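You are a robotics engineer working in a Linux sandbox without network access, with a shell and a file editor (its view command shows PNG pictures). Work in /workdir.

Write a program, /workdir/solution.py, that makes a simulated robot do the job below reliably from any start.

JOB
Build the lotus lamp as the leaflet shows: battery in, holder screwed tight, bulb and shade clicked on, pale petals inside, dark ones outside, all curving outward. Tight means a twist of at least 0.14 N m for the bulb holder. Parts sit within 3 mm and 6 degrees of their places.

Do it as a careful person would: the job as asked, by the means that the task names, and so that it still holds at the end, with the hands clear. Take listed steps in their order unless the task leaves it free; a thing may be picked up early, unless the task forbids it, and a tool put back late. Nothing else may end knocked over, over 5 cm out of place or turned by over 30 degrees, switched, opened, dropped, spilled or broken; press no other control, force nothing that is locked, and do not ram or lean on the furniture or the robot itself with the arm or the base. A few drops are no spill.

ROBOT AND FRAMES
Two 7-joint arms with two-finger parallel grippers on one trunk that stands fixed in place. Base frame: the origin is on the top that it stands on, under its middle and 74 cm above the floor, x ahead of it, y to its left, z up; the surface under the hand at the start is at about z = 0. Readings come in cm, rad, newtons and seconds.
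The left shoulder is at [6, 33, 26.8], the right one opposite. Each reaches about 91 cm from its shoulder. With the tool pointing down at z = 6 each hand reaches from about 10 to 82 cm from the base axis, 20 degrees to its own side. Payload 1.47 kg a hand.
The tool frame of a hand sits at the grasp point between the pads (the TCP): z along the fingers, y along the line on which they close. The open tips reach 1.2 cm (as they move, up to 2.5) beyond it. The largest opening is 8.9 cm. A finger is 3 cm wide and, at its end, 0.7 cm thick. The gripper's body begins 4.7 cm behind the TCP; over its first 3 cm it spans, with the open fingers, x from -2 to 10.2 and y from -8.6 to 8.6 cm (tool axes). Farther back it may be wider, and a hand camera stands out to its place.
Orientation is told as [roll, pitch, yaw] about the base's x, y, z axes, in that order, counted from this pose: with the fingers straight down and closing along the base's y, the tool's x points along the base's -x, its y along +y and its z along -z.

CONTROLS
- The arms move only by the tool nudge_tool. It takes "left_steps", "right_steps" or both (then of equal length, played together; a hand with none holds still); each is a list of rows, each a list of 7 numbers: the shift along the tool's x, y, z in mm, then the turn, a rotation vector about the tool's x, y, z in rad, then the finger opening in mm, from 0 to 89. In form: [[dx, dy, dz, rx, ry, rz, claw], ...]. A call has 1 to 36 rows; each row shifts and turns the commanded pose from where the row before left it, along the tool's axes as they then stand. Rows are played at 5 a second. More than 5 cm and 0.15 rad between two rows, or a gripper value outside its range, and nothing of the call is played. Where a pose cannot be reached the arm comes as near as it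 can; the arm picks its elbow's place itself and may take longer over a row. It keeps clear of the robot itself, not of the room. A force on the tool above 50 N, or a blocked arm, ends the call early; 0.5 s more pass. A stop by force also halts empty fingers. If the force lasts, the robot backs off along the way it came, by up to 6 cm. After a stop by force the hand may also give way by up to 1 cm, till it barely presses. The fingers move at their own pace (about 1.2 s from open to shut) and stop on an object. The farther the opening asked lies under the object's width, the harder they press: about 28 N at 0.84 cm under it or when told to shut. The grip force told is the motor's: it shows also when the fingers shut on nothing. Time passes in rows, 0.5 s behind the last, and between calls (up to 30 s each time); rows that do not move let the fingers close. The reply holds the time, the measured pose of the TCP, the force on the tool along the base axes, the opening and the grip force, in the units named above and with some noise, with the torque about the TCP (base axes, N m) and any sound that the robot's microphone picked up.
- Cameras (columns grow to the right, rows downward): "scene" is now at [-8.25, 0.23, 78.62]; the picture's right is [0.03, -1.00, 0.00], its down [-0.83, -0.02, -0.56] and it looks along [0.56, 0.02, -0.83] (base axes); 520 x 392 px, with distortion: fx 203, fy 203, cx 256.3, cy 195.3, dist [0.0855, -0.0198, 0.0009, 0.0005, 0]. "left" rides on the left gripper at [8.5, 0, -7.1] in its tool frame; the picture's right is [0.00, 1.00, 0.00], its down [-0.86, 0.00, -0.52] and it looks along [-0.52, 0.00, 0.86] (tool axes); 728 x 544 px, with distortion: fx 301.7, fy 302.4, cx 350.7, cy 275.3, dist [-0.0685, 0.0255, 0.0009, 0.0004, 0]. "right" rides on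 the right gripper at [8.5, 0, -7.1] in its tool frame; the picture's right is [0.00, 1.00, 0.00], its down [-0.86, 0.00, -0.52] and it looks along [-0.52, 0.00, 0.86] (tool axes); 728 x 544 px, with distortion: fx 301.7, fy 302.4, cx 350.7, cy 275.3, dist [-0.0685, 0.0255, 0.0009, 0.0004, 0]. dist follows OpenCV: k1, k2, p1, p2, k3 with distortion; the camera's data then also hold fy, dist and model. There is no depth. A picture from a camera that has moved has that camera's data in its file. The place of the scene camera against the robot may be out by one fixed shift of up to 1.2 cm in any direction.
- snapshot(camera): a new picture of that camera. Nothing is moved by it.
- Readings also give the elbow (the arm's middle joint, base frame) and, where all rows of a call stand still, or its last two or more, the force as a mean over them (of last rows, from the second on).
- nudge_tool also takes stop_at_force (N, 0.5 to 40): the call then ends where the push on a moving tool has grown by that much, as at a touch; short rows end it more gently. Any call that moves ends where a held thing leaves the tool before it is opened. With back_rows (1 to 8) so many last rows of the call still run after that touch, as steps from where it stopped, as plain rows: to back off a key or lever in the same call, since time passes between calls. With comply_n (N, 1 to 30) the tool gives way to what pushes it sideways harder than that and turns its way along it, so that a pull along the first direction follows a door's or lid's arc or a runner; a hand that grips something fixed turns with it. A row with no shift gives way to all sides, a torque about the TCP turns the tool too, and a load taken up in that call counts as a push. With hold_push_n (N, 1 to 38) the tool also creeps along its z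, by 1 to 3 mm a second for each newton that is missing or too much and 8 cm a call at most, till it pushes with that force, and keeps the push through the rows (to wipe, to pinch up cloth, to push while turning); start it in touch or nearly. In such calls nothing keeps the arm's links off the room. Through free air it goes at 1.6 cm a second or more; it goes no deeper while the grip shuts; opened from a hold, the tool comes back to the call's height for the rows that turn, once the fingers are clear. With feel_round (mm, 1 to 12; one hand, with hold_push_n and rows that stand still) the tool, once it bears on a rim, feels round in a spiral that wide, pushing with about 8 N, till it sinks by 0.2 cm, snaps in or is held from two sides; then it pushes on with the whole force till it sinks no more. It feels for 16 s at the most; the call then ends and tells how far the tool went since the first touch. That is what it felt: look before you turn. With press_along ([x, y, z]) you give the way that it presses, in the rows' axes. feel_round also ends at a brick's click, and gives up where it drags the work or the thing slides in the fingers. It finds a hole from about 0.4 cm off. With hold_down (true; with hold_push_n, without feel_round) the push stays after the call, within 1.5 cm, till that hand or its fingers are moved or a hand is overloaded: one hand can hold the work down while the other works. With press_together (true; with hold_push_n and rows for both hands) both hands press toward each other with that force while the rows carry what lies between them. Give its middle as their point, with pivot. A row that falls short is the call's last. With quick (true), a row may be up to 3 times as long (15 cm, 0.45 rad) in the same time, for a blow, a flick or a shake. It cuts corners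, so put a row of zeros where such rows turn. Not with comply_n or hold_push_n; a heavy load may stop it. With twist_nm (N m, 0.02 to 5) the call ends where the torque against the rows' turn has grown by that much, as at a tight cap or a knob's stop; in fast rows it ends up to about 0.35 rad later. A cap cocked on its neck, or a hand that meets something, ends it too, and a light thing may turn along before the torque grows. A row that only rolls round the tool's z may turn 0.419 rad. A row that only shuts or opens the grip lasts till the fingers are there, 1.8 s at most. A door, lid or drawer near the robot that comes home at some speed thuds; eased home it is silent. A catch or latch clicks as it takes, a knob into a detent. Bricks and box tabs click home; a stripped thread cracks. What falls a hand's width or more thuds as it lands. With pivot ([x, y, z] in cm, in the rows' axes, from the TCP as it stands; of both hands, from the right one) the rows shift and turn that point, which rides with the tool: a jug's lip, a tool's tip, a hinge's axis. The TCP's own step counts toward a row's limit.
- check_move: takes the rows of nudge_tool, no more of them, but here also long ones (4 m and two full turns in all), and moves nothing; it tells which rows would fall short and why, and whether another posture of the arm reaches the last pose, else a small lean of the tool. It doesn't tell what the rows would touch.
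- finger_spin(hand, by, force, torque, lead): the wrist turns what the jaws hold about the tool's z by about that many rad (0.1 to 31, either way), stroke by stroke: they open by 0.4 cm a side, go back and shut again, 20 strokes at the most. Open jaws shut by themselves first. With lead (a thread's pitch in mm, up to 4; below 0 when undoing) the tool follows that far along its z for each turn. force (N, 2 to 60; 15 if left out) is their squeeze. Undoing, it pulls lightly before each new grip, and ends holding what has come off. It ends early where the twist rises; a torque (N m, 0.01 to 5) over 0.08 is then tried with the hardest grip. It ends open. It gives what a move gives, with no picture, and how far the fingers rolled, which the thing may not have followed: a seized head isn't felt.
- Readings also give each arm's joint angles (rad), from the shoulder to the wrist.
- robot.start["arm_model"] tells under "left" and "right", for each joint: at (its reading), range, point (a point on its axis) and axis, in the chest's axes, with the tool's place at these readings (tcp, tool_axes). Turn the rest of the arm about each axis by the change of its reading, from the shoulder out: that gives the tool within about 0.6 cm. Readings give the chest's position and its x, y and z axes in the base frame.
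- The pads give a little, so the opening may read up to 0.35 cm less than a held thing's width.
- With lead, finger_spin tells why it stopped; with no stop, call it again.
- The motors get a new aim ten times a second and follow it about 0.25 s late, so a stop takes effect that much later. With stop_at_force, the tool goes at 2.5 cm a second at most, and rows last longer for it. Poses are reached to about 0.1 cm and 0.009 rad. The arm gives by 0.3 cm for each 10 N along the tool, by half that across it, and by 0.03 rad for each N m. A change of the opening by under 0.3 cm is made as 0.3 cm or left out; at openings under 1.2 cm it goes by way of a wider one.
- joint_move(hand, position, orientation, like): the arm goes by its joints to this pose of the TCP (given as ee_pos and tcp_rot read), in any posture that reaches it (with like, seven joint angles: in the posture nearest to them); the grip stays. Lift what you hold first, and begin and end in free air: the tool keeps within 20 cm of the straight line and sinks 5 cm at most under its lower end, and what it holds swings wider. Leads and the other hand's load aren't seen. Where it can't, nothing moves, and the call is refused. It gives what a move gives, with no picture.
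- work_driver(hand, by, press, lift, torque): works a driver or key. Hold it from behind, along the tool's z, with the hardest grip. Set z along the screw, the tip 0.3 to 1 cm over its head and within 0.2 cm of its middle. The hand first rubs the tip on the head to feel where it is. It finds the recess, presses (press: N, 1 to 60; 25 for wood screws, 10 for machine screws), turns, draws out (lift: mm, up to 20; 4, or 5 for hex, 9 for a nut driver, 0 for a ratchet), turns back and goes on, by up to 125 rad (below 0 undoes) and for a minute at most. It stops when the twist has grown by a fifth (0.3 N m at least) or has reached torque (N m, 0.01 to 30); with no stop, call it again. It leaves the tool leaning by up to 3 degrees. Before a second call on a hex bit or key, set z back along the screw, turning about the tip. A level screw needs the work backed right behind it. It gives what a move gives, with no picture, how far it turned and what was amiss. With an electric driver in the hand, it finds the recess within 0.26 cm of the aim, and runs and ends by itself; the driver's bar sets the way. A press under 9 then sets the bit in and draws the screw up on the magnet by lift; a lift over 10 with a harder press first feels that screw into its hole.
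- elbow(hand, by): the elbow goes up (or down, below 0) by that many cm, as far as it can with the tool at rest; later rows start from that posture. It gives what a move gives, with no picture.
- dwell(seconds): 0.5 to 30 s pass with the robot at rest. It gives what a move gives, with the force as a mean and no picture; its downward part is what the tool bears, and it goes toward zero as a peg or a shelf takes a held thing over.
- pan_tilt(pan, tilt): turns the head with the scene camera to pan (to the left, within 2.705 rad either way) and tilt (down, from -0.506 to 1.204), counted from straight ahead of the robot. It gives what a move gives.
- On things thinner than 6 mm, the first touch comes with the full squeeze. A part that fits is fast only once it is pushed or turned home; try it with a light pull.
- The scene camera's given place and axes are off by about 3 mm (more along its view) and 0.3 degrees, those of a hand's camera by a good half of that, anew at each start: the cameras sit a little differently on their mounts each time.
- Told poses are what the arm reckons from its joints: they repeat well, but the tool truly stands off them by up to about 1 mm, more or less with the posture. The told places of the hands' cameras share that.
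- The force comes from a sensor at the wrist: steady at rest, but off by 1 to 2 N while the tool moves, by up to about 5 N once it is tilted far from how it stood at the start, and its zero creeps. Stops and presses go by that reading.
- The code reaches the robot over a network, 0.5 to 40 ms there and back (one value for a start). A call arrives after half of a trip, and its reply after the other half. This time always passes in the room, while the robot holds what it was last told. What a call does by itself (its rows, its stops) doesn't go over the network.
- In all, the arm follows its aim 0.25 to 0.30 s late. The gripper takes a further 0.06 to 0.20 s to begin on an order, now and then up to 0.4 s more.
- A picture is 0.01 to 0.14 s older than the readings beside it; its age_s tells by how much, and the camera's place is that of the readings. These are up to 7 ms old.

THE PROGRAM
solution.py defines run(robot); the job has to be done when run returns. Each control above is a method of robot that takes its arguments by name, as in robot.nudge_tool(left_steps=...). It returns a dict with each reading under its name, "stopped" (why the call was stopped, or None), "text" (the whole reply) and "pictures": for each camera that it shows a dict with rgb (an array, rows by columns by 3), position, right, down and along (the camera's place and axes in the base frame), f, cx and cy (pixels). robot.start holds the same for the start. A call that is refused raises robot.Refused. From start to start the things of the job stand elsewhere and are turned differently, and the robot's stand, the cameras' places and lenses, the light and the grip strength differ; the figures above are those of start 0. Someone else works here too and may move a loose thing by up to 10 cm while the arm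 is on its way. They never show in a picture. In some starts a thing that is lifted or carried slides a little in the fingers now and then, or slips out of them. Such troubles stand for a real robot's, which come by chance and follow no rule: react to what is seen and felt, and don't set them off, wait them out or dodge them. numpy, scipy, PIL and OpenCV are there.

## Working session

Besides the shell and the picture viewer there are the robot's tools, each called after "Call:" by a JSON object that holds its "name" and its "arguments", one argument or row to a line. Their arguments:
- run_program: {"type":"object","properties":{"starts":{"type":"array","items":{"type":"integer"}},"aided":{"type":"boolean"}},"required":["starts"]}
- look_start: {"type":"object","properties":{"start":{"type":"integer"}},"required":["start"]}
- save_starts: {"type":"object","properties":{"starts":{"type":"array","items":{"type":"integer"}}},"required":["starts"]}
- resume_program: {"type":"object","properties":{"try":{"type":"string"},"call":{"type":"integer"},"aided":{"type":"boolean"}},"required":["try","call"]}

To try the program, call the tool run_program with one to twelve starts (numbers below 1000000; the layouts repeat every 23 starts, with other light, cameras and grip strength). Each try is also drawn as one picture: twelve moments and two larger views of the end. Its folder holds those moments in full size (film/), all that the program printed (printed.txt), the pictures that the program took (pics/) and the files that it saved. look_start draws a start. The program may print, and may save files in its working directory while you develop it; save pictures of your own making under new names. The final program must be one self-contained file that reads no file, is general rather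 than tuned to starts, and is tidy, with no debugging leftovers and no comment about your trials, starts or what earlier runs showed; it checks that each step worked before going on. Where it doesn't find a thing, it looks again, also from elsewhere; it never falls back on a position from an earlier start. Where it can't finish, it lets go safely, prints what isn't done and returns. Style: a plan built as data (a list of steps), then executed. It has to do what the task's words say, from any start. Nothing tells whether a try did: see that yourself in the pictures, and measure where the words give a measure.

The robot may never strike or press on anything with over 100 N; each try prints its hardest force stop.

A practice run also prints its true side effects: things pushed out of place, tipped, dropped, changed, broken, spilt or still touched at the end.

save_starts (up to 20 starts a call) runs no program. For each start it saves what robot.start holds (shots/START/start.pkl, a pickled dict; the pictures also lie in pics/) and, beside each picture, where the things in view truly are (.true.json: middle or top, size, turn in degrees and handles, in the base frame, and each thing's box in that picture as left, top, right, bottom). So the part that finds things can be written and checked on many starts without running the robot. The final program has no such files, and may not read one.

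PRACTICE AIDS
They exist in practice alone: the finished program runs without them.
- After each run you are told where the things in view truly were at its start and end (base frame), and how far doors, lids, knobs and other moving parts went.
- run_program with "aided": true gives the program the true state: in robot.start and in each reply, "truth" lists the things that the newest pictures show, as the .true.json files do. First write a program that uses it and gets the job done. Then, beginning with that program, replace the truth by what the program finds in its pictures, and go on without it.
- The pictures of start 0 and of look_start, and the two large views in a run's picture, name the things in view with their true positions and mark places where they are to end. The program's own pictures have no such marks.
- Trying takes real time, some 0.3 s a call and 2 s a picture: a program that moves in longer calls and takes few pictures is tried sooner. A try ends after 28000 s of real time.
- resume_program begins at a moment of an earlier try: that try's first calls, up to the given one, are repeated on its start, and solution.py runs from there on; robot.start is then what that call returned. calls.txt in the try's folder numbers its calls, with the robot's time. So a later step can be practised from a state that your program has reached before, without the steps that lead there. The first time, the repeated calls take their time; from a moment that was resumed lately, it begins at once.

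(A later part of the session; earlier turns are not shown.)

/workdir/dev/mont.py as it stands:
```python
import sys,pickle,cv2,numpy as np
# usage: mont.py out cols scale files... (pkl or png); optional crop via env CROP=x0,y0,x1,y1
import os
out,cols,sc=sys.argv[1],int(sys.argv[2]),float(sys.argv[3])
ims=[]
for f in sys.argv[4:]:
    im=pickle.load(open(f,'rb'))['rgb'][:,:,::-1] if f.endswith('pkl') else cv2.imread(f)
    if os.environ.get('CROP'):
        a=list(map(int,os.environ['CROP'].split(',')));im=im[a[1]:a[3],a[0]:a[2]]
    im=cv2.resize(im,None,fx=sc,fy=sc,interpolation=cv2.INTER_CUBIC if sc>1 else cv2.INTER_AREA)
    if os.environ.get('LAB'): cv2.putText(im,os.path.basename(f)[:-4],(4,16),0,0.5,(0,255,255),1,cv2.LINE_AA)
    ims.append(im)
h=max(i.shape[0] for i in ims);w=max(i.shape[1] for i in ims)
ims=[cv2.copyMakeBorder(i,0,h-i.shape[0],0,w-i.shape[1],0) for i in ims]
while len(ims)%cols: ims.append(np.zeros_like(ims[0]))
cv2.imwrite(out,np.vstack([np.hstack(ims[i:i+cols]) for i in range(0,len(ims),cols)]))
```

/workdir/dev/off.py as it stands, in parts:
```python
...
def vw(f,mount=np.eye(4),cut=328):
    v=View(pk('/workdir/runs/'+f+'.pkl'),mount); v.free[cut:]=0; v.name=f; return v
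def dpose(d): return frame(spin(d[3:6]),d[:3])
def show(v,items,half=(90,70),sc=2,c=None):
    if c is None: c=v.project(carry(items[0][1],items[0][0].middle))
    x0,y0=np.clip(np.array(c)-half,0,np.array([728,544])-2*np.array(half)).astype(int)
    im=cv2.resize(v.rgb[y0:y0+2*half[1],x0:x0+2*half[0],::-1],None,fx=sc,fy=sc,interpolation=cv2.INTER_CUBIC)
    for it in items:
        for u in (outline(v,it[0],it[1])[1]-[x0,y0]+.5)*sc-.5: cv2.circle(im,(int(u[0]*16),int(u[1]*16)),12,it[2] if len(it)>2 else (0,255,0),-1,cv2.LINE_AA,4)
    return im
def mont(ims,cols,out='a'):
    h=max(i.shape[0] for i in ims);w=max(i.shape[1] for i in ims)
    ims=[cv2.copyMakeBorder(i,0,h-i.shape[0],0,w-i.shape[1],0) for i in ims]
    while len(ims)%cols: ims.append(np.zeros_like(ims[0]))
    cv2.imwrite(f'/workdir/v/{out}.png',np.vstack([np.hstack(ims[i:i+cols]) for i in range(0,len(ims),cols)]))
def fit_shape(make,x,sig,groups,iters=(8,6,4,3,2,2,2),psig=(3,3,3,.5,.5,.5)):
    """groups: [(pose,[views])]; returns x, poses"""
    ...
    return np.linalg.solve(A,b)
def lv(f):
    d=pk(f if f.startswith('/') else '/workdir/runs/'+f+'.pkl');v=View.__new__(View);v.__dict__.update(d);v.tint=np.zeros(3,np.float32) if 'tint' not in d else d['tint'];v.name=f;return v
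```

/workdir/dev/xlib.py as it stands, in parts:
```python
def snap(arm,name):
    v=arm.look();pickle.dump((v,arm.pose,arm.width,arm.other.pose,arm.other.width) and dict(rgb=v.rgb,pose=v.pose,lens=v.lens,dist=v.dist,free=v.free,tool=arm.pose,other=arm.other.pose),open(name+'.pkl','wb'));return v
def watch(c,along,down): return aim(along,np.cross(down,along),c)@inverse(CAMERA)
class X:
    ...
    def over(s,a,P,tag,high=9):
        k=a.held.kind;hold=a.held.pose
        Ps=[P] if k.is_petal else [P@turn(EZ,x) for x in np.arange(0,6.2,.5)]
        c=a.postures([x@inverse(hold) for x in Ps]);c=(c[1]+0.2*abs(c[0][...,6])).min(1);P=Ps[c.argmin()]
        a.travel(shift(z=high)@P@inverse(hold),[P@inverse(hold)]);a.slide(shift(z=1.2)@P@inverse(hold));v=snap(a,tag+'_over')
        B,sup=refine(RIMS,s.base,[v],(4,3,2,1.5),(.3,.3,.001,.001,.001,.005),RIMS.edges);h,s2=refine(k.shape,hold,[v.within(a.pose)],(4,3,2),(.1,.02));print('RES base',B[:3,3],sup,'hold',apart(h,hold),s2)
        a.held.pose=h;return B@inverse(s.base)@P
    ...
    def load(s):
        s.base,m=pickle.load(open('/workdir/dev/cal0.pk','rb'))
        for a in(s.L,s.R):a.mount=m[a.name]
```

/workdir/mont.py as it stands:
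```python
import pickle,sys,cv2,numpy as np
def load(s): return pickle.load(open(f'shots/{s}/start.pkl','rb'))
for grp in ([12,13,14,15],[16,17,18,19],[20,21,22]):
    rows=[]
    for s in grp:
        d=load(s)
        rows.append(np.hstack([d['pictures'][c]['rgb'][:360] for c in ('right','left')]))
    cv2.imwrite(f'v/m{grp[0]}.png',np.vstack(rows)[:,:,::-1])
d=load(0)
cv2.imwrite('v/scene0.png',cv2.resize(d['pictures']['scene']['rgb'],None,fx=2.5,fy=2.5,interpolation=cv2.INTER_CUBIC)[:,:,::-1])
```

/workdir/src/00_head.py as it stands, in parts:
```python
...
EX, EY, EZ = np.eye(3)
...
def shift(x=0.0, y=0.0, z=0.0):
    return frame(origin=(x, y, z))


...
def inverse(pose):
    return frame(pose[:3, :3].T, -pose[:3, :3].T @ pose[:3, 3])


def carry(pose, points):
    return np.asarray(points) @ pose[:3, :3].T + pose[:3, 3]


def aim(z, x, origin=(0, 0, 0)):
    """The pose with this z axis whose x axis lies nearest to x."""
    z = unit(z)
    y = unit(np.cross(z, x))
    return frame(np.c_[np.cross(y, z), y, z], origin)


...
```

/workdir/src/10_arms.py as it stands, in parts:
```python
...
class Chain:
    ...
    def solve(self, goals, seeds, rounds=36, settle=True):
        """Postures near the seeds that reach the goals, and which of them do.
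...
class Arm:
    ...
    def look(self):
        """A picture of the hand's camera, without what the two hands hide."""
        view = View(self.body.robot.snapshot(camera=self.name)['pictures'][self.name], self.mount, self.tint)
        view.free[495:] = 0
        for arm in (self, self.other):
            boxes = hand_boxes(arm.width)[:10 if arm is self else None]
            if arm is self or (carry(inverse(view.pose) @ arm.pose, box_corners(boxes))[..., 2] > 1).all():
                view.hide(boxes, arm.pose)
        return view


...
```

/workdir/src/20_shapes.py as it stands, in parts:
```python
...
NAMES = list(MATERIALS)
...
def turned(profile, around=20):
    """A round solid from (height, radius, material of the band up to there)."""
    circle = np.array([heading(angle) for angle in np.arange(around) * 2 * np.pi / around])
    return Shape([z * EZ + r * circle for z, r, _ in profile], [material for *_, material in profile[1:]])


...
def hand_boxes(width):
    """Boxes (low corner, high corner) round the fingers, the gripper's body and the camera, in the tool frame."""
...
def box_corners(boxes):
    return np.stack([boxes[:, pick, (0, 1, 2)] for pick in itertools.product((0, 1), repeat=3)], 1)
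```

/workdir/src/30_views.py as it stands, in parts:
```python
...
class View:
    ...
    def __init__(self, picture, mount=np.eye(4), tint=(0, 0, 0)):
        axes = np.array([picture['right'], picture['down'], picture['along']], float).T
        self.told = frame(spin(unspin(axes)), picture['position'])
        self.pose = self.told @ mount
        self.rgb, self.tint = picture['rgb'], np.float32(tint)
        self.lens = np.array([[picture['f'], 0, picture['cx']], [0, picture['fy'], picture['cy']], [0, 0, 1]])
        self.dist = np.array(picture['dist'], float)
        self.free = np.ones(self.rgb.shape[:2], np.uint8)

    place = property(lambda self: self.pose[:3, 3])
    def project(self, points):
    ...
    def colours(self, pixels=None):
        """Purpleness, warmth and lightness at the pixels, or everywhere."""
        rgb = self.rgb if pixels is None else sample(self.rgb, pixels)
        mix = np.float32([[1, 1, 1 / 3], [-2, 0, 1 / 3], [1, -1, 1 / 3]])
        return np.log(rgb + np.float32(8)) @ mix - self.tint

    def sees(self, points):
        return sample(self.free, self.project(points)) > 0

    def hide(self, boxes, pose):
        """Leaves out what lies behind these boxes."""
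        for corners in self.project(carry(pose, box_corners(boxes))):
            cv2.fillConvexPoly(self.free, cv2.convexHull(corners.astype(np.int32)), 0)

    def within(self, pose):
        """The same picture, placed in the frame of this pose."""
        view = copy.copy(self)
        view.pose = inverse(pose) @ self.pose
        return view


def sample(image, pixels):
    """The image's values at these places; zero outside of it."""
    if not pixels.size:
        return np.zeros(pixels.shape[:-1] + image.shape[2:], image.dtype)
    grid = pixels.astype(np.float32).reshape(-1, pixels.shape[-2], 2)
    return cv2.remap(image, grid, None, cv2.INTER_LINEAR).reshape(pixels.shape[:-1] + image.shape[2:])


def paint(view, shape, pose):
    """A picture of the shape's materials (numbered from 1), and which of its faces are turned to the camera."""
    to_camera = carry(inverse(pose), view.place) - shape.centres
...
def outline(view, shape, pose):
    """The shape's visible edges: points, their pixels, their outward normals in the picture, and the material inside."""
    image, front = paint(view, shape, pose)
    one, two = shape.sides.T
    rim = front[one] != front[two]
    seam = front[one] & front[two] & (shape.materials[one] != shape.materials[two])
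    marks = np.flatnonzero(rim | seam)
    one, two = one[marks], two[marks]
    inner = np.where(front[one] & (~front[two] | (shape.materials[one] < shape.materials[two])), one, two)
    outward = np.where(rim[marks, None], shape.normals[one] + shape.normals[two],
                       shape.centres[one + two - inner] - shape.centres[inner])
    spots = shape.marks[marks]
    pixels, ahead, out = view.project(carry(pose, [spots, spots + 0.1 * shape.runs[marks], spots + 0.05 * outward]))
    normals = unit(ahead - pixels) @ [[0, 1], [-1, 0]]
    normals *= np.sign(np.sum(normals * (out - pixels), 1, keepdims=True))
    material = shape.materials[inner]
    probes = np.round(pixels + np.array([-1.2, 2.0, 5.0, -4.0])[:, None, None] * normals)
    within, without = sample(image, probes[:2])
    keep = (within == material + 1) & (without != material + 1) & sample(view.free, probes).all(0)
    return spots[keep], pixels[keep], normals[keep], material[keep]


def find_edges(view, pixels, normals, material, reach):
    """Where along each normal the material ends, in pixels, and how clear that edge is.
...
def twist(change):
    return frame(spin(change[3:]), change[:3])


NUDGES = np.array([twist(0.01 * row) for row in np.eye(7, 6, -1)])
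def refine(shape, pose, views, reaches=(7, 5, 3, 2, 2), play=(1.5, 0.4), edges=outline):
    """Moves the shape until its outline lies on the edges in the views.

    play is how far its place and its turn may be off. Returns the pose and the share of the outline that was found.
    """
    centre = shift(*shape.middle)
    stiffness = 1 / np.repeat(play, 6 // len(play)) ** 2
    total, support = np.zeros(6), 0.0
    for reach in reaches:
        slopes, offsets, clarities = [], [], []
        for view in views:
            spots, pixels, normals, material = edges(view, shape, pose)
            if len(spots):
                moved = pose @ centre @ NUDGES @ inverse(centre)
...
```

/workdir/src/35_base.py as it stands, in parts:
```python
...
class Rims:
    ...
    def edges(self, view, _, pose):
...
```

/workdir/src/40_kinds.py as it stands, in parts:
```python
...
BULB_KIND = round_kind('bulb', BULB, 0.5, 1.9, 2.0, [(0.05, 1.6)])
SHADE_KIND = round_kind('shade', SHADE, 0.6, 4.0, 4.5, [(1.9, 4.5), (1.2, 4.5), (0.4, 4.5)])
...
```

```bash
cd /workdir && grep -E "RES|finge|stopped|heard" runs/013_start0/log.txt | sed 's/np.float64//g; s/the commanded pose now.*got//' | cut -c1-300; CROP=200,150,520,450 LAB=1 python dev/mont.py v/a.png 5 0.95 runs/013_start0/{bulb,shade}{_hover,_g0,_t0,_g1,_t1,_over,_in,_done,in_l0,in_l1}.pkl
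```

```text
RES bulb moved ((0.19859237461376705), (0.16395569514462763)) 0.6265646836339074 [60.52 13.8   1.73] [-0.59  0.8   0.08]
RES bulb 20 grasp [1.77 0.29 0.19] [ 0.  0. -1.] 1.6 3.0 1.8199999999999998
RES short 0.0
RES grip 1.56 16.6
RES meet 1.555414559327868 5
RES inhand ((0.5380020122437816), (0.03266118603713614)) 0.4284957956070375
RES short 0.0
RES grip 1.91 15.8
RES after ((0.37494642742824896), (0.15823765585595645)) 0.2834314597448853
RES base [43.99 -2.98  0.  ] 0.7296838083450684 hold ((0.04250340488819967), (0.001237244497237066)) 0.35938350160018234
#32 t233.9 nudge R [43.57, -3.36, 12.73] [0.061, 0.133, -2.177] F[-0.2, 0.5, 0.4] w1.91 g16.3 {'stop_at_force': 5} stopped in row 12 (right hand): the force on the tool changed by as much as was asked; 
RES bulb 5 part at [-0.01  0.03  8.15] F [-0.2  0.5  0.4] T [-0.03 -0.03 -0.01] w 1.91 16.3
#33 t236.3 nudge R [43.67, -3.34, 12.54] [0.059, 0.145, -2.187] F[-0.1, 0.3, 0.0] w1.91 g15.2 {'stop_at_force': 14} stopped in row 9 (right hand): the force on the tool changed by as much as was asked; 
RES bulb 14 part at [0.12 0.1  7.97] F [-0.1  0.3  0. ] T [-0.03  0.   -0.02] w 1.91 15.2
RES bulbin moved ((0.3522143841756842), (0.04177712490389781)) 0.6486571833724724 [44.12 -2.93  7.64] [-0.03 -0.01  1.  ]
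RES shade moved ((0.1924681453815667), (0.10707895055696863)) 0.7005063296530845 [61.81 25.75  2.99] [-0.48  0.88  0.02]
RES shade 416 grasp [1.32 0.14 1.92] [ 0.  0. -1.] 4.5 5.9 1.92
RES short 0.0
RES grip 4.25 17.6
RES meet 1.4885589667274761 5
RES inhand ((0.1014509240134664), (0.10862137181528583)) 0.6796629896682949
RES short 0.0
RES grip 4.33 18.1
RES after ((0.22682876653042344), (0.08188100953113094)) 0.4791281773247629
RES base [43.98 -3.01  0.  ] 0.6565992948242586 hold ((0.026221924318172506), (0.0013947405948660206)) 0.49442239363681906
#73 t292.5 nudge R [44.4, -3.17, 13.55] [-0.059, -0.058, -2.73] F[-0.5, -0.1, 2.2] w4.33 g17.0 {'stop_at_force': 5} stopped in row 16 (right hand): the force on the tool changed by as much as was asked; 
RES shade 5 part at [0.04 0.01 7.44] F [-0.5 -0.1  2.2] T [-0.05 -0.02 -0.01] w 4.33 17.0
RES shade 14 part at [0.05 0.07 7.3 ] F [-3.6 -2.2 15.2] T [-0.13 -0.05 -0.02] w 4.33 17.9
RES shadein moved ((0.2504896466173469), (0.09196744463200747)) 0.9037216816916646 [43.94 -2.95  7.08] [ 0. -0.  1.]
```

View /workdir/v/a.png

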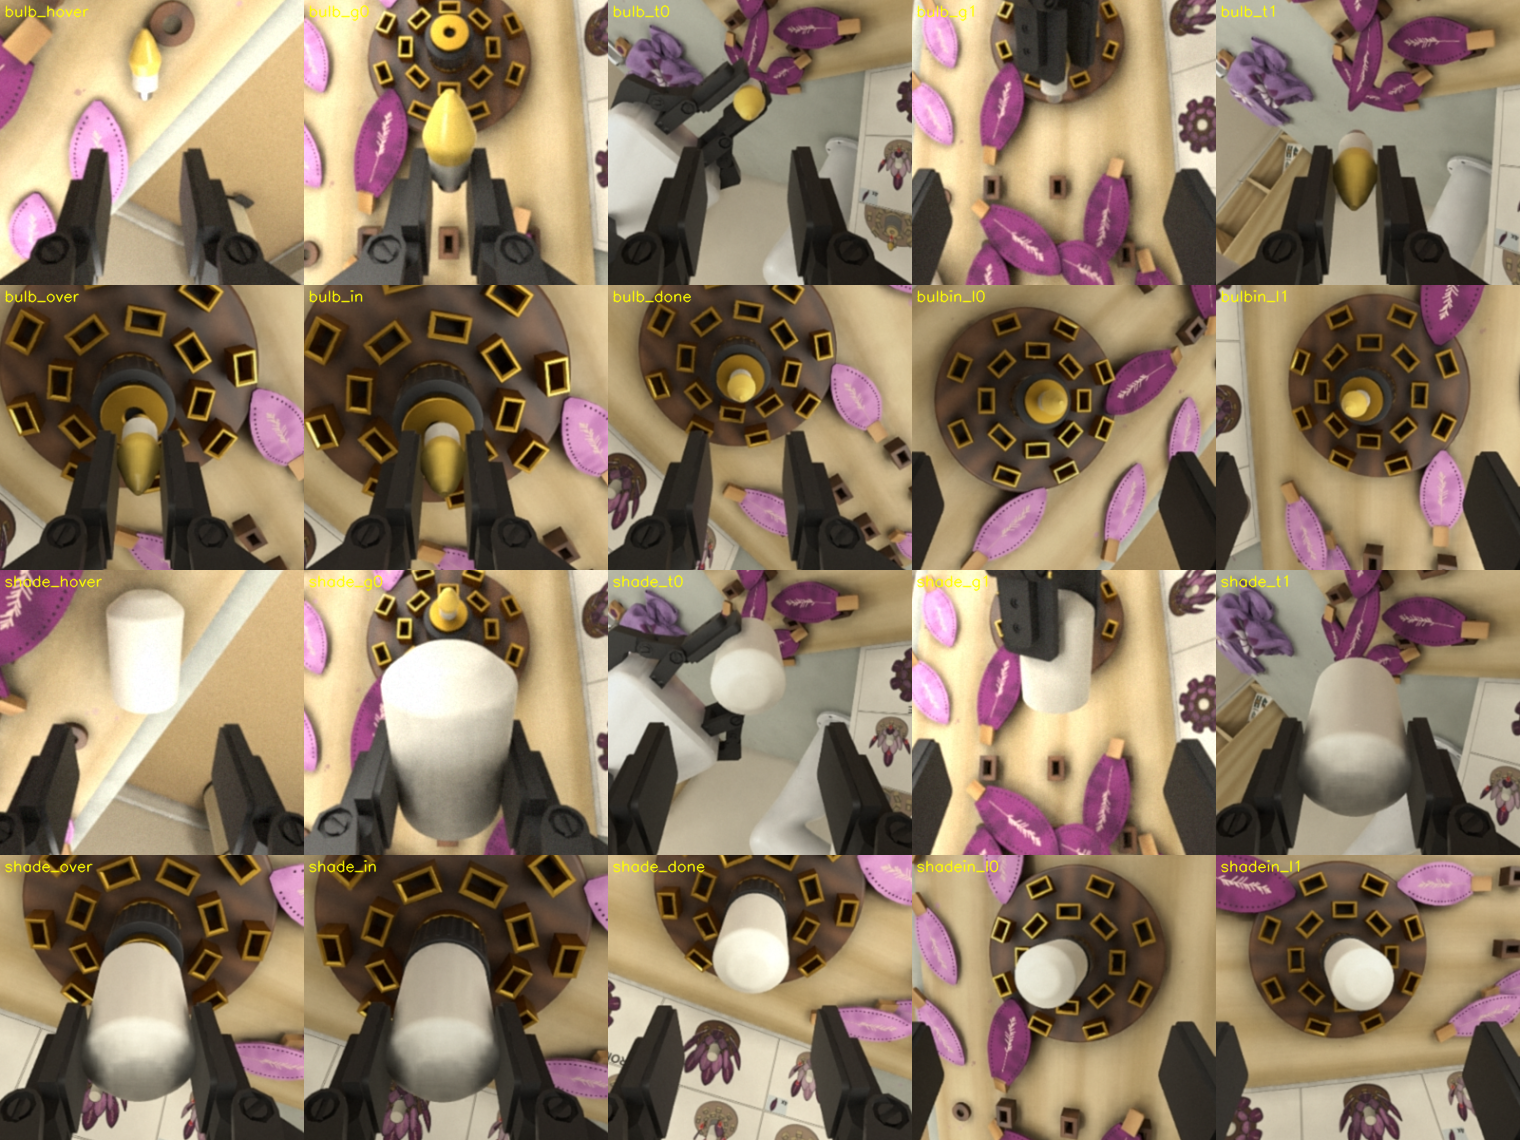

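```bash
cd /workdir && sed -n '/^#30/,/^#35/p;/^#72/,/^#76/p' runs/013_start0/log.txt | cut -c1-200 | grep -v RES; cd dev; cat > t_hand.py <<'E'
from off import *
R='013_start0/';ims=[]
for tag,k in(('bulb',BULB_KIND),('shade',SHADE_KIND)):
  for i in(0,1):
    vs=[lv(R+f'{tag}_g{i}'),lv(R+f'{tag}_t{i}')];P=np.load(f'../runs/{R}{tag}_P{i}.npy')
    h=inverse(vs[i].tool)@P;print(tag,i,h[:3,3],h[:3,2])
    for v in vs:
        im=show(v,[(k.shape,P)],(60,60) if tag=='bulb' else (110,110),3 if tag=='bulb' else 1.63);ims.append(im)
        o=outline(v,k.shape,P);c=v.colours(o[1]-2.5*o[2])
        for m in set(o[3]):print('   ',NAMES[m],np.percentile(c[o[3]==m],[10,50,90],axis=0).T.ravel())
mont(ims,4)
E
python t_hand.py
```

```text
#30 snap right
#31 t231.0 nudge R [43.61, -3.44, 13.89] [0.061, 0.133, -2.177] F[-0.3, 0.5, -0.1] w1.91 g16.2  
#32 t233.9 nudge R [43.57, -3.36, 12.73] [0.061, 0.133, -2.177] F[-0.2, 0.5, 0.4] w1.91 g16.3 {'stop_at_force': 5} stopped in row 12 (right hand): the force on the tool changed by as much as was asked
#33 t236.3 nudge R [43.67, -3.34, 12.54] [0.059, 0.145, -2.187] F[-0.1, 0.3, 0.0] w1.91 g15.2 {'stop_at_force': 14} stopped in row 9 (right hand): the force on the tool changed by as much as was asked
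#34 snap right
#35 t237.6 nudge R [43.57, -3.35, 12.58] [0.061, 0.145, -2.185] F[-0.5, 0.4, 0.1] w3.08 g0.0  
#72 t288.8 nudge R [44.29, -3.19, 15.35] [-0.059, -0.058, -2.73] F[-0.1, -0.3, -0.1] w4.33 g17.3  
#73 t292.5 nudge R [44.4, -3.17, 13.55] [-0.059, -0.058, -2.73] F[-0.5, -0.1, 2.2] w4.33 g17.0 {'stop_at_force': 5} stopped in row 16 (right hand): the force on the tool changed by as much as was aske
#74 t294.5 nudge R [44.35, -3.12, 13.41] [-0.057, -0.049, -2.73] F[-3.6, -2.2, 15.2] w4.33 g17.9 {'stop_at_force': 14} 
#75 snap right
#76 t296.4 nudge R [44.34, -3.11, 13.51] [-0.057, -0.049, -2.73] F[0.0, 0.1, -0.2] w5.54 g0.1  
bulb 0 [ 0.33 -0.05  1.38] [ 1.    0.01 -0.08]
    flame [-0.6  -0.53 -0.2   0.54  0.76  1.11  4.01  4.8   5.36]
    white [-0.05 -0.05 -0.03  0.14  0.16  0.18  4.28  4.49  4.74]
    steel [-0.04 -0.02  0.02  0.25  0.27  0.31  4.3   4.64  4.83]
    white [-0.49 -0.49 -0.49  0.87  0.87  0.87  4.7   4.7   4.7 ]
bulb 1 [ 0.02 -0.18  4.64] [ 0.13  0.06 -0.99]
    flame [-0.17 -0.04  0.03  0.05  0.12  0.41  3.61  3.97  4.1 ]
    white [-0.09 -0.07 -0.04  0.14  0.15  0.21  4.7   5.13  5.42]
    steel [-0.09 -0.08 -0.    0.18  0.22  0.29  4.9   4.91  5.  ]
    flame [-0.61 -0.51 -0.18  0.4   0.9   1.01  4.09  4.58  4.98]
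    white [-0.12 -0.07 -0.06  0.17  0.23  0.37  4.88  5.03  5.22]
shade 0 [-1.83 -0.01  1.27] [ 1.   -0.01 -0.  ]
    white [-0.1  -0.06 -0.    0.01  0.17  0.24  4.66  5.33  5.57]
    white [-0.09 -0.07 -0.03  0.09  0.22  0.28  5.05  5.08  5.44]
shade 1 [0.15 0.01 6.12] [-0.06 -0.06 -1.  ]
    white [-0.1  -0.08 -0.03  0.04  0.19  0.22  5.24  5.32  5.56]
    white [-0.1  -0.08 -0.04  0.13  0.2   0.29  4.93  5.1   5.3 ]
```

View /workdir/v/a.png

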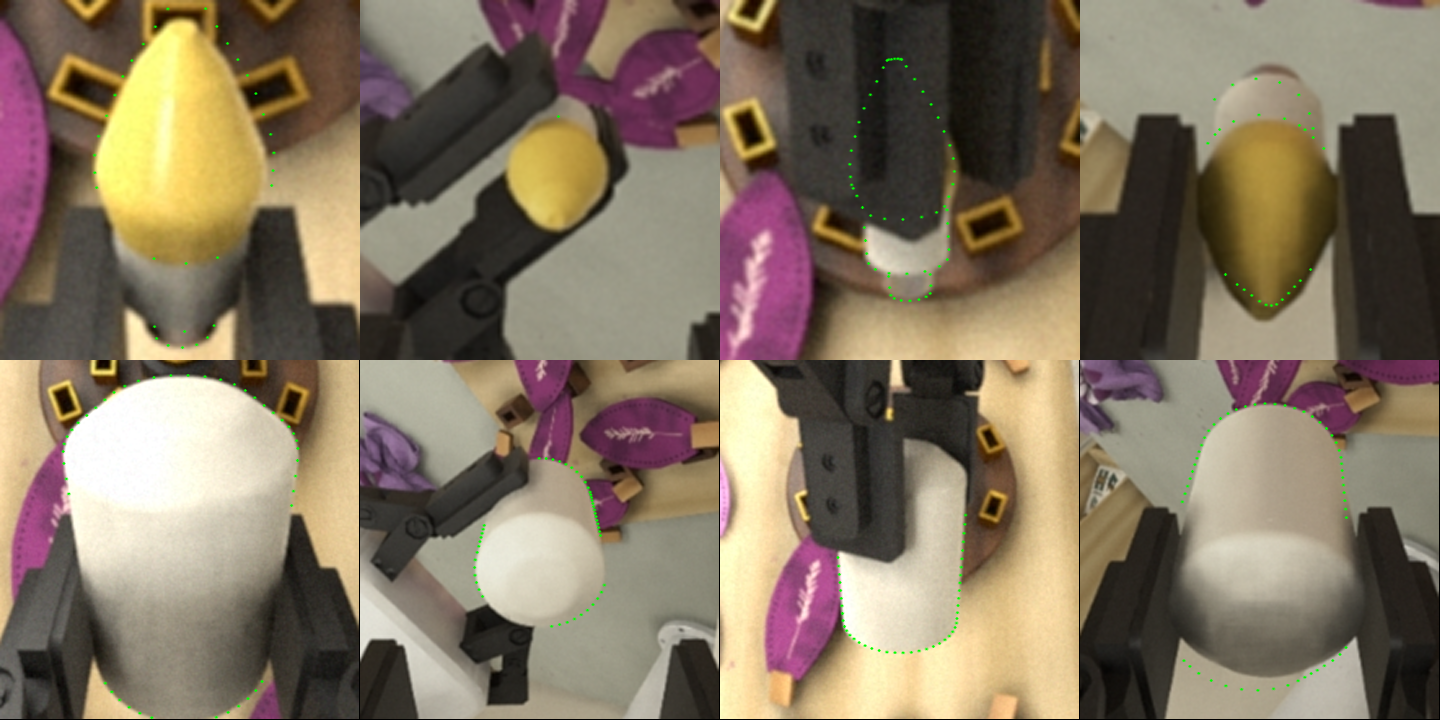

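```bash
cd /workdir && python - <<'E'
s=open('src/30_views.py').read()
a=s.index("    def sees(self");b=s.index("def sample(")
s=s[:a]+'''    def sees(self, points):
        """Whether the points are in the picture, with no hand before them."""
        seen = sample(self.framed, self.project(points)) > 0
        for boxes, pose in self.hands:
            eye, spots = carry(inverse(pose), self.place), carry(inverse(pose), points)
            cuts = (boxes + [[-0.12], [0.12]] - eye) / (spots - eye + 1e-9)[:, None, None]
            seen &= (np.maximum(cuts.min(2).max(-1), 0) > np.minimum(cuts.max(2).min(-1), 1)).all(1)
        return seen

    def add_hand(self, pose, width, own):
        boxes = hand_boxes(width)[:10 if own else None]
        self.hands.append((boxes, pose))
        for corners in carry(pose, box_corners(boxes)):
            if ((corners - self.place) @ self.pose[:3, 2]).min() > 1:
                cv2.fillConvexPoly(self.free, cv2.convexHull(self.project(corners).astype(np.int32)), 0)

    def within(self, pose, slack):
        """The same picture, placed in the frame of this pose, which is known to within the slack."""
        view = copy.copy(self)
        view.pose, view.slack = inverse(pose) @ self.pose, slack
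        view.hands = [(boxes, inverse(pose) @ hand) for boxes, hand in self.hands]
        return view


'''+s[b:]
s=s.replace('''        self.free = np.ones(self.rgb.shape[:2], np.uint8)
''','''        self.framed = np.zeros(self.rgb.shape[:2], np.uint8)
        self.framed[5:495, 5:-5] = 1          # the gripper's body fills the rows below
        self.free, self.hands, self.slack = self.framed.copy(), [], 0.06
''')
s=s.replace('''    probes = np.round(pixels + np.array([-1.2, 2.0, 5.0, -4.0])[:, None, None] * normals)
    within, without = sample(image, probes[:2])
    keep = (within == material + 1) & (without != material + 1) & sample(view.free, probes).all(0)
''','''    within, without = sample(image, np.round([pixels - 1.2 * normals, pixels + 2 * normals]))
    keep = (within == material + 1) & (without != material + 1) & view.sees(carry(pose, spots))
''')
a=s.index("    centre = shift(*shape.middle)");
s=s[:a]+'''    centre, count = shift(*shape.middle), 6 + 2 * len(views)
    slack = [view.slack * view.lens[0, 0] / np.linalg.norm(carry(pose, shape.middle) - view.place) for view in views]
    stiffness = 1 / np.r_[np.repeat(play, 6 // len(play)), np.repeat(slack, 2)] ** 2
    total, support = np.zeros(count), 0.0
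    for reach in reaches:
        slopes, offsets, clarities = [], [], []
        for i, view in enumerate(views):
            spots, pixels, normals, material = edges(view, shape, pose)
            if len(spots):
                moved = pose @ centre @ NUDGES @ inverse(centre)
                moved = view.project(spots @ moved[:, :3, :3].transpose(0, 2, 1) + moved[:, None, :3, 3])
                own = slice(6 + 2 * i, 8 + 2 * i)
                slope = np.zeros((len(spots), count))
                slope[:, :6], slope[:, own] = 100 * np.sum((moved[1:] - moved[0]) * normals, -1).T, normals
                offset, clarity = find_edges(view, pixels + total[own], normals, material, reach)
                slopes.append(slope)
                offsets.append(offset)
                clarities.append(clarity)
        if sum(map(len, offsets)) < 15:
            return pose, 0.0
        slope, offset, clarity = map(np.concatenate, (slopes, offsets, clarities))
        change = np.zeros(count)
        for scale in np.geomspace(reach, reach / 3.5, 5):
            weight = 0.3 * clarity ** 2 / (1 + ((offset - slope @ change) / scale) ** 2) ** 2
            change = np.linalg.solve((slope.T * weight) @ slope + np.diag(stiffness),
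                                     slope.T @ (weight * offset) - stiffness * total)
        pose, total = pose @ centre @ twist(change[:6]) @ inverse(centre), total + change
        support = np.mean(clarity / (1 + (offset - slope @ change) ** 2))
    return pose, float(support)


'''
open('src/30_views.py','w').write(s)
s=open('src/10_arms.py').read()
a=s.index("        view.free[495:] = 0");b=s.index("        return view\n")
s=s[:a]+'''        for arm in (self, self.other):
            if np.linalg.norm(arm.pose[:3, 3] - view.place) < 30:
                view.add_hand(arm.pose, arm.width, arm is self)
'''+s[b:]
open('src/10_arms.py','w').write(s)
s=open('dev/xlib.py').read()
s=s.replace("dict(rgb=v.rgb,pose=v.pose,lens=v.lens,dist=v.dist,free=v.free,tool=arm.pose,other=arm.other.pose)","dict(v.__dict__,tool=arm.pose,other=arm.other.pose)").replace("v.within(a.pose)","v.within(a.pose,.04)")
open('dev/xlib.py','w').write(s)
s=open('dev/off.py').read()
s=s.replace("v.free[cut:]=0; v.name=f","v.free[cut:]=0; v.framed=v.free; v.name=f")
s=s.replace("def lv(f):","def lv(f,w=None,w2=None):").replace(";v.name=f;return v\n","""
    if 'hands' not in d:
        v.framed=np.zeros_like(v.free);v.framed[5:495,5:-5]=1;v.hands=[];v.slack=.06;v.add_hand(v.tool,w or 8.9,True)
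        if w2: v.add_hand(v.other,w2,False)
    v.name=f;return v
""")
open('dev/off.py','w').write(s)
E
cd dev; cat > m_parts2.py <<'E'
from off import *
R='013_start0/';ims=[]
def groups(tag,wg,wt,op,P,Pin):
    return [(P,[lv(R+tag+'_l0'),lv(R+tag+'_l1'),lv(R+tag+'_hover',wg+1.4)]),(np.load(f'../runs/{R}{tag}_P0.npy'),[lv(R+tag+'_g0',wg,op),lv(R+tag+'_t0',op,wg)]),
    (np.load(f'../runs/{R}{tag}_P1.npy'),[lv(R+tag+'_g1',8.9,wt),lv(R+tag+'_t1',wt,8.9)]),(Pin,[lv(R+tag+'in_l0'),lv(R+tag+'in_l1'),lv(R+tag+'_done',wt+1.2)])]
mk=lambda x:turned([(0,0,0),(0,x[0],'steel'),(x[1],x[0],'steel'),(x[1],x[2],'white'),(x[3],x[2],'white'),(x[9],x[4],'flame'),(x[9]+.5,x[5],'flame'),(x[9]+1.3,x[6],'flame'),(x[7],x[8],'flame'),(x[7],0,'flame')],16)
G=groups('bulb',1.56,1.91,3.6,aim((-.59,.8,.08),EZ,(60.52,13.8,1.73)),shift(44.05,-2.95,7.64))
x,Ps=fit_shape(mk,[.42,.75,.8,1.85,.97,.95,.69,4.55,.14,2.35],np.full(10,.2),G)
for g,P in zip(G,Ps): print(P[:3,3],P[:3,2],*[(inverse(v.tool)@P)[:3,2:].T.ravel() for v in g[1][:2]]);ims+=[show(v,[(mk(x),P)],(60,60),2.2) for v in g[1][:3]]
mk=lambda x:turned([(0,0,0),(0,x[0],'white'),(x[1],x[2],'white'),(x[3],x[4],'white'),(x[3],0,'white')],24)
G=groups('shade',4.25,4.33,6.1,aim((-.48,.88,0),EZ,(61.8,25.75,3.05)),shift(43.94,-2.95,7.08))
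x,Ps=fit_shape(mk,[2.2,5.87,2.2,6.63,1.4],np.full(5,.3),G)
for g,P in zip(G,Ps): print(P[:3,3],P[:3,2],*[(inverse(v.tool)@P)[:3,2:].T.ravel() for v in g[1][:2]]);ims+=[show(v,[(mk(x),P)],(110,110),1.2) for v in g[1][:3]]
R='012_start0/'
mk=lambda x:turned([(0,0,0),(0,x[0],'black'),(x[1],x[0],'black'),(x[1],x[2],'black'),(x[5],x[2],'black'),(x[3],x[2],'brass'),(x[3],x[4],'brass'),(x[3]-.01,0,'black')],24)
G=[(shift(63.5,-39.7,.88),[lv(R+'hol_l0'),lv(R+'hol_l1'),lv(R+'hol_hover',6.2)]),(shift(44,-2.97,4.1),[lv(R+'holin_l0'),lv(R+'holin_l1'),lv(R+'hol_done',8.3)])]
x,Ps=fit_shape(mk,[2.42,3.1,1.76,4,.55,3.3],np.full(6,.3),G,psig=(3,3,.5,.001,.001,.001))
for g,P in zip(G,Ps): print(P[:3,3],P[:3,2]);ims+=[show(v,[(mk(x),P)],(60,60),2.2) for v in g[1][:2]]
mont(ims,6)
E
python m_parts2.py
```

```text
[0.27, 0.86, 0.81, 1.99, 0.97, 0.99, 0.63, 4.57, 0.23, 2.41] med 0.19666662403397162
[60.53 13.75  1.71] [-0.59  0.8   0.09] [-0.67  0.56 -0.49 -1.11 -1.33 12.83] [-0.49 -0.77 -0.41 -1.59  2.06 12.63]
[44.11 10.43 20.86] [-0.01 -0.79  0.62] [ 1.    0.01  0.06  0.03 -0.11  1.48] [ 0.07  0.11 -0.99 -0.01 -0.22 11.28]
[44.2  10.62 20.78] [ 0.02 -0.75  0.66] [ 1.   -0.02  0.   -0.18 -0.17  9.45] [ 0.07  0.05 -1.    0.12 -0.03  4.85]
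[44.12 -2.86  7.55] [-0.04 -0.04  1.  ] [ 0.47  0.24 -0.85 -3.79 -0.42 13.54] [ 0.3  -0.27 -0.92 -3.41  0.55 13.65]
[2.27, 5.8, 2.28, 6.58, 1.33] med 0.21131500609842735
[61.76 25.79  2.9 ] [-0.48  0.87  0.04] [-0.77  0.46 -0.45 -0.07 -1.58 13.31] [-0.39 -0.85 -0.35 -1.57  2.92 12.93]
[43.99 11.73 19.25] [ 0.02 -0.71  0.7 ] [ 1.   -0.01  0.   -1.75 -0.02  1.25] [ 0.02  0.01 -1.   -0.04 -0.04 13.16]
[44.07 11.66 19.31] [ 0.01 -0.67  0.74] [ 1.   -0.01 -0.05 -1.67 -0.1   9.29] [-0.03 -0.04 -1.    0.11  0.01  6.15]
[43.96 -2.95  7.05] [-0. -0.  1.] [ 0.34 -0.23 -0.91 -4.03  0.81 15.01] [ 0.3   0.19 -0.94 -3.91 -0.75 15.05]
[2.4, 3.07, 1.83, 3.8, 0.51, 3.81] med 0.15771989489046742
[ 63.41 -39.65   1.02] [-0.    0.01  1.  ]
[44.04 -2.92  4.05] [-0.   -0.02  1.  ]
```

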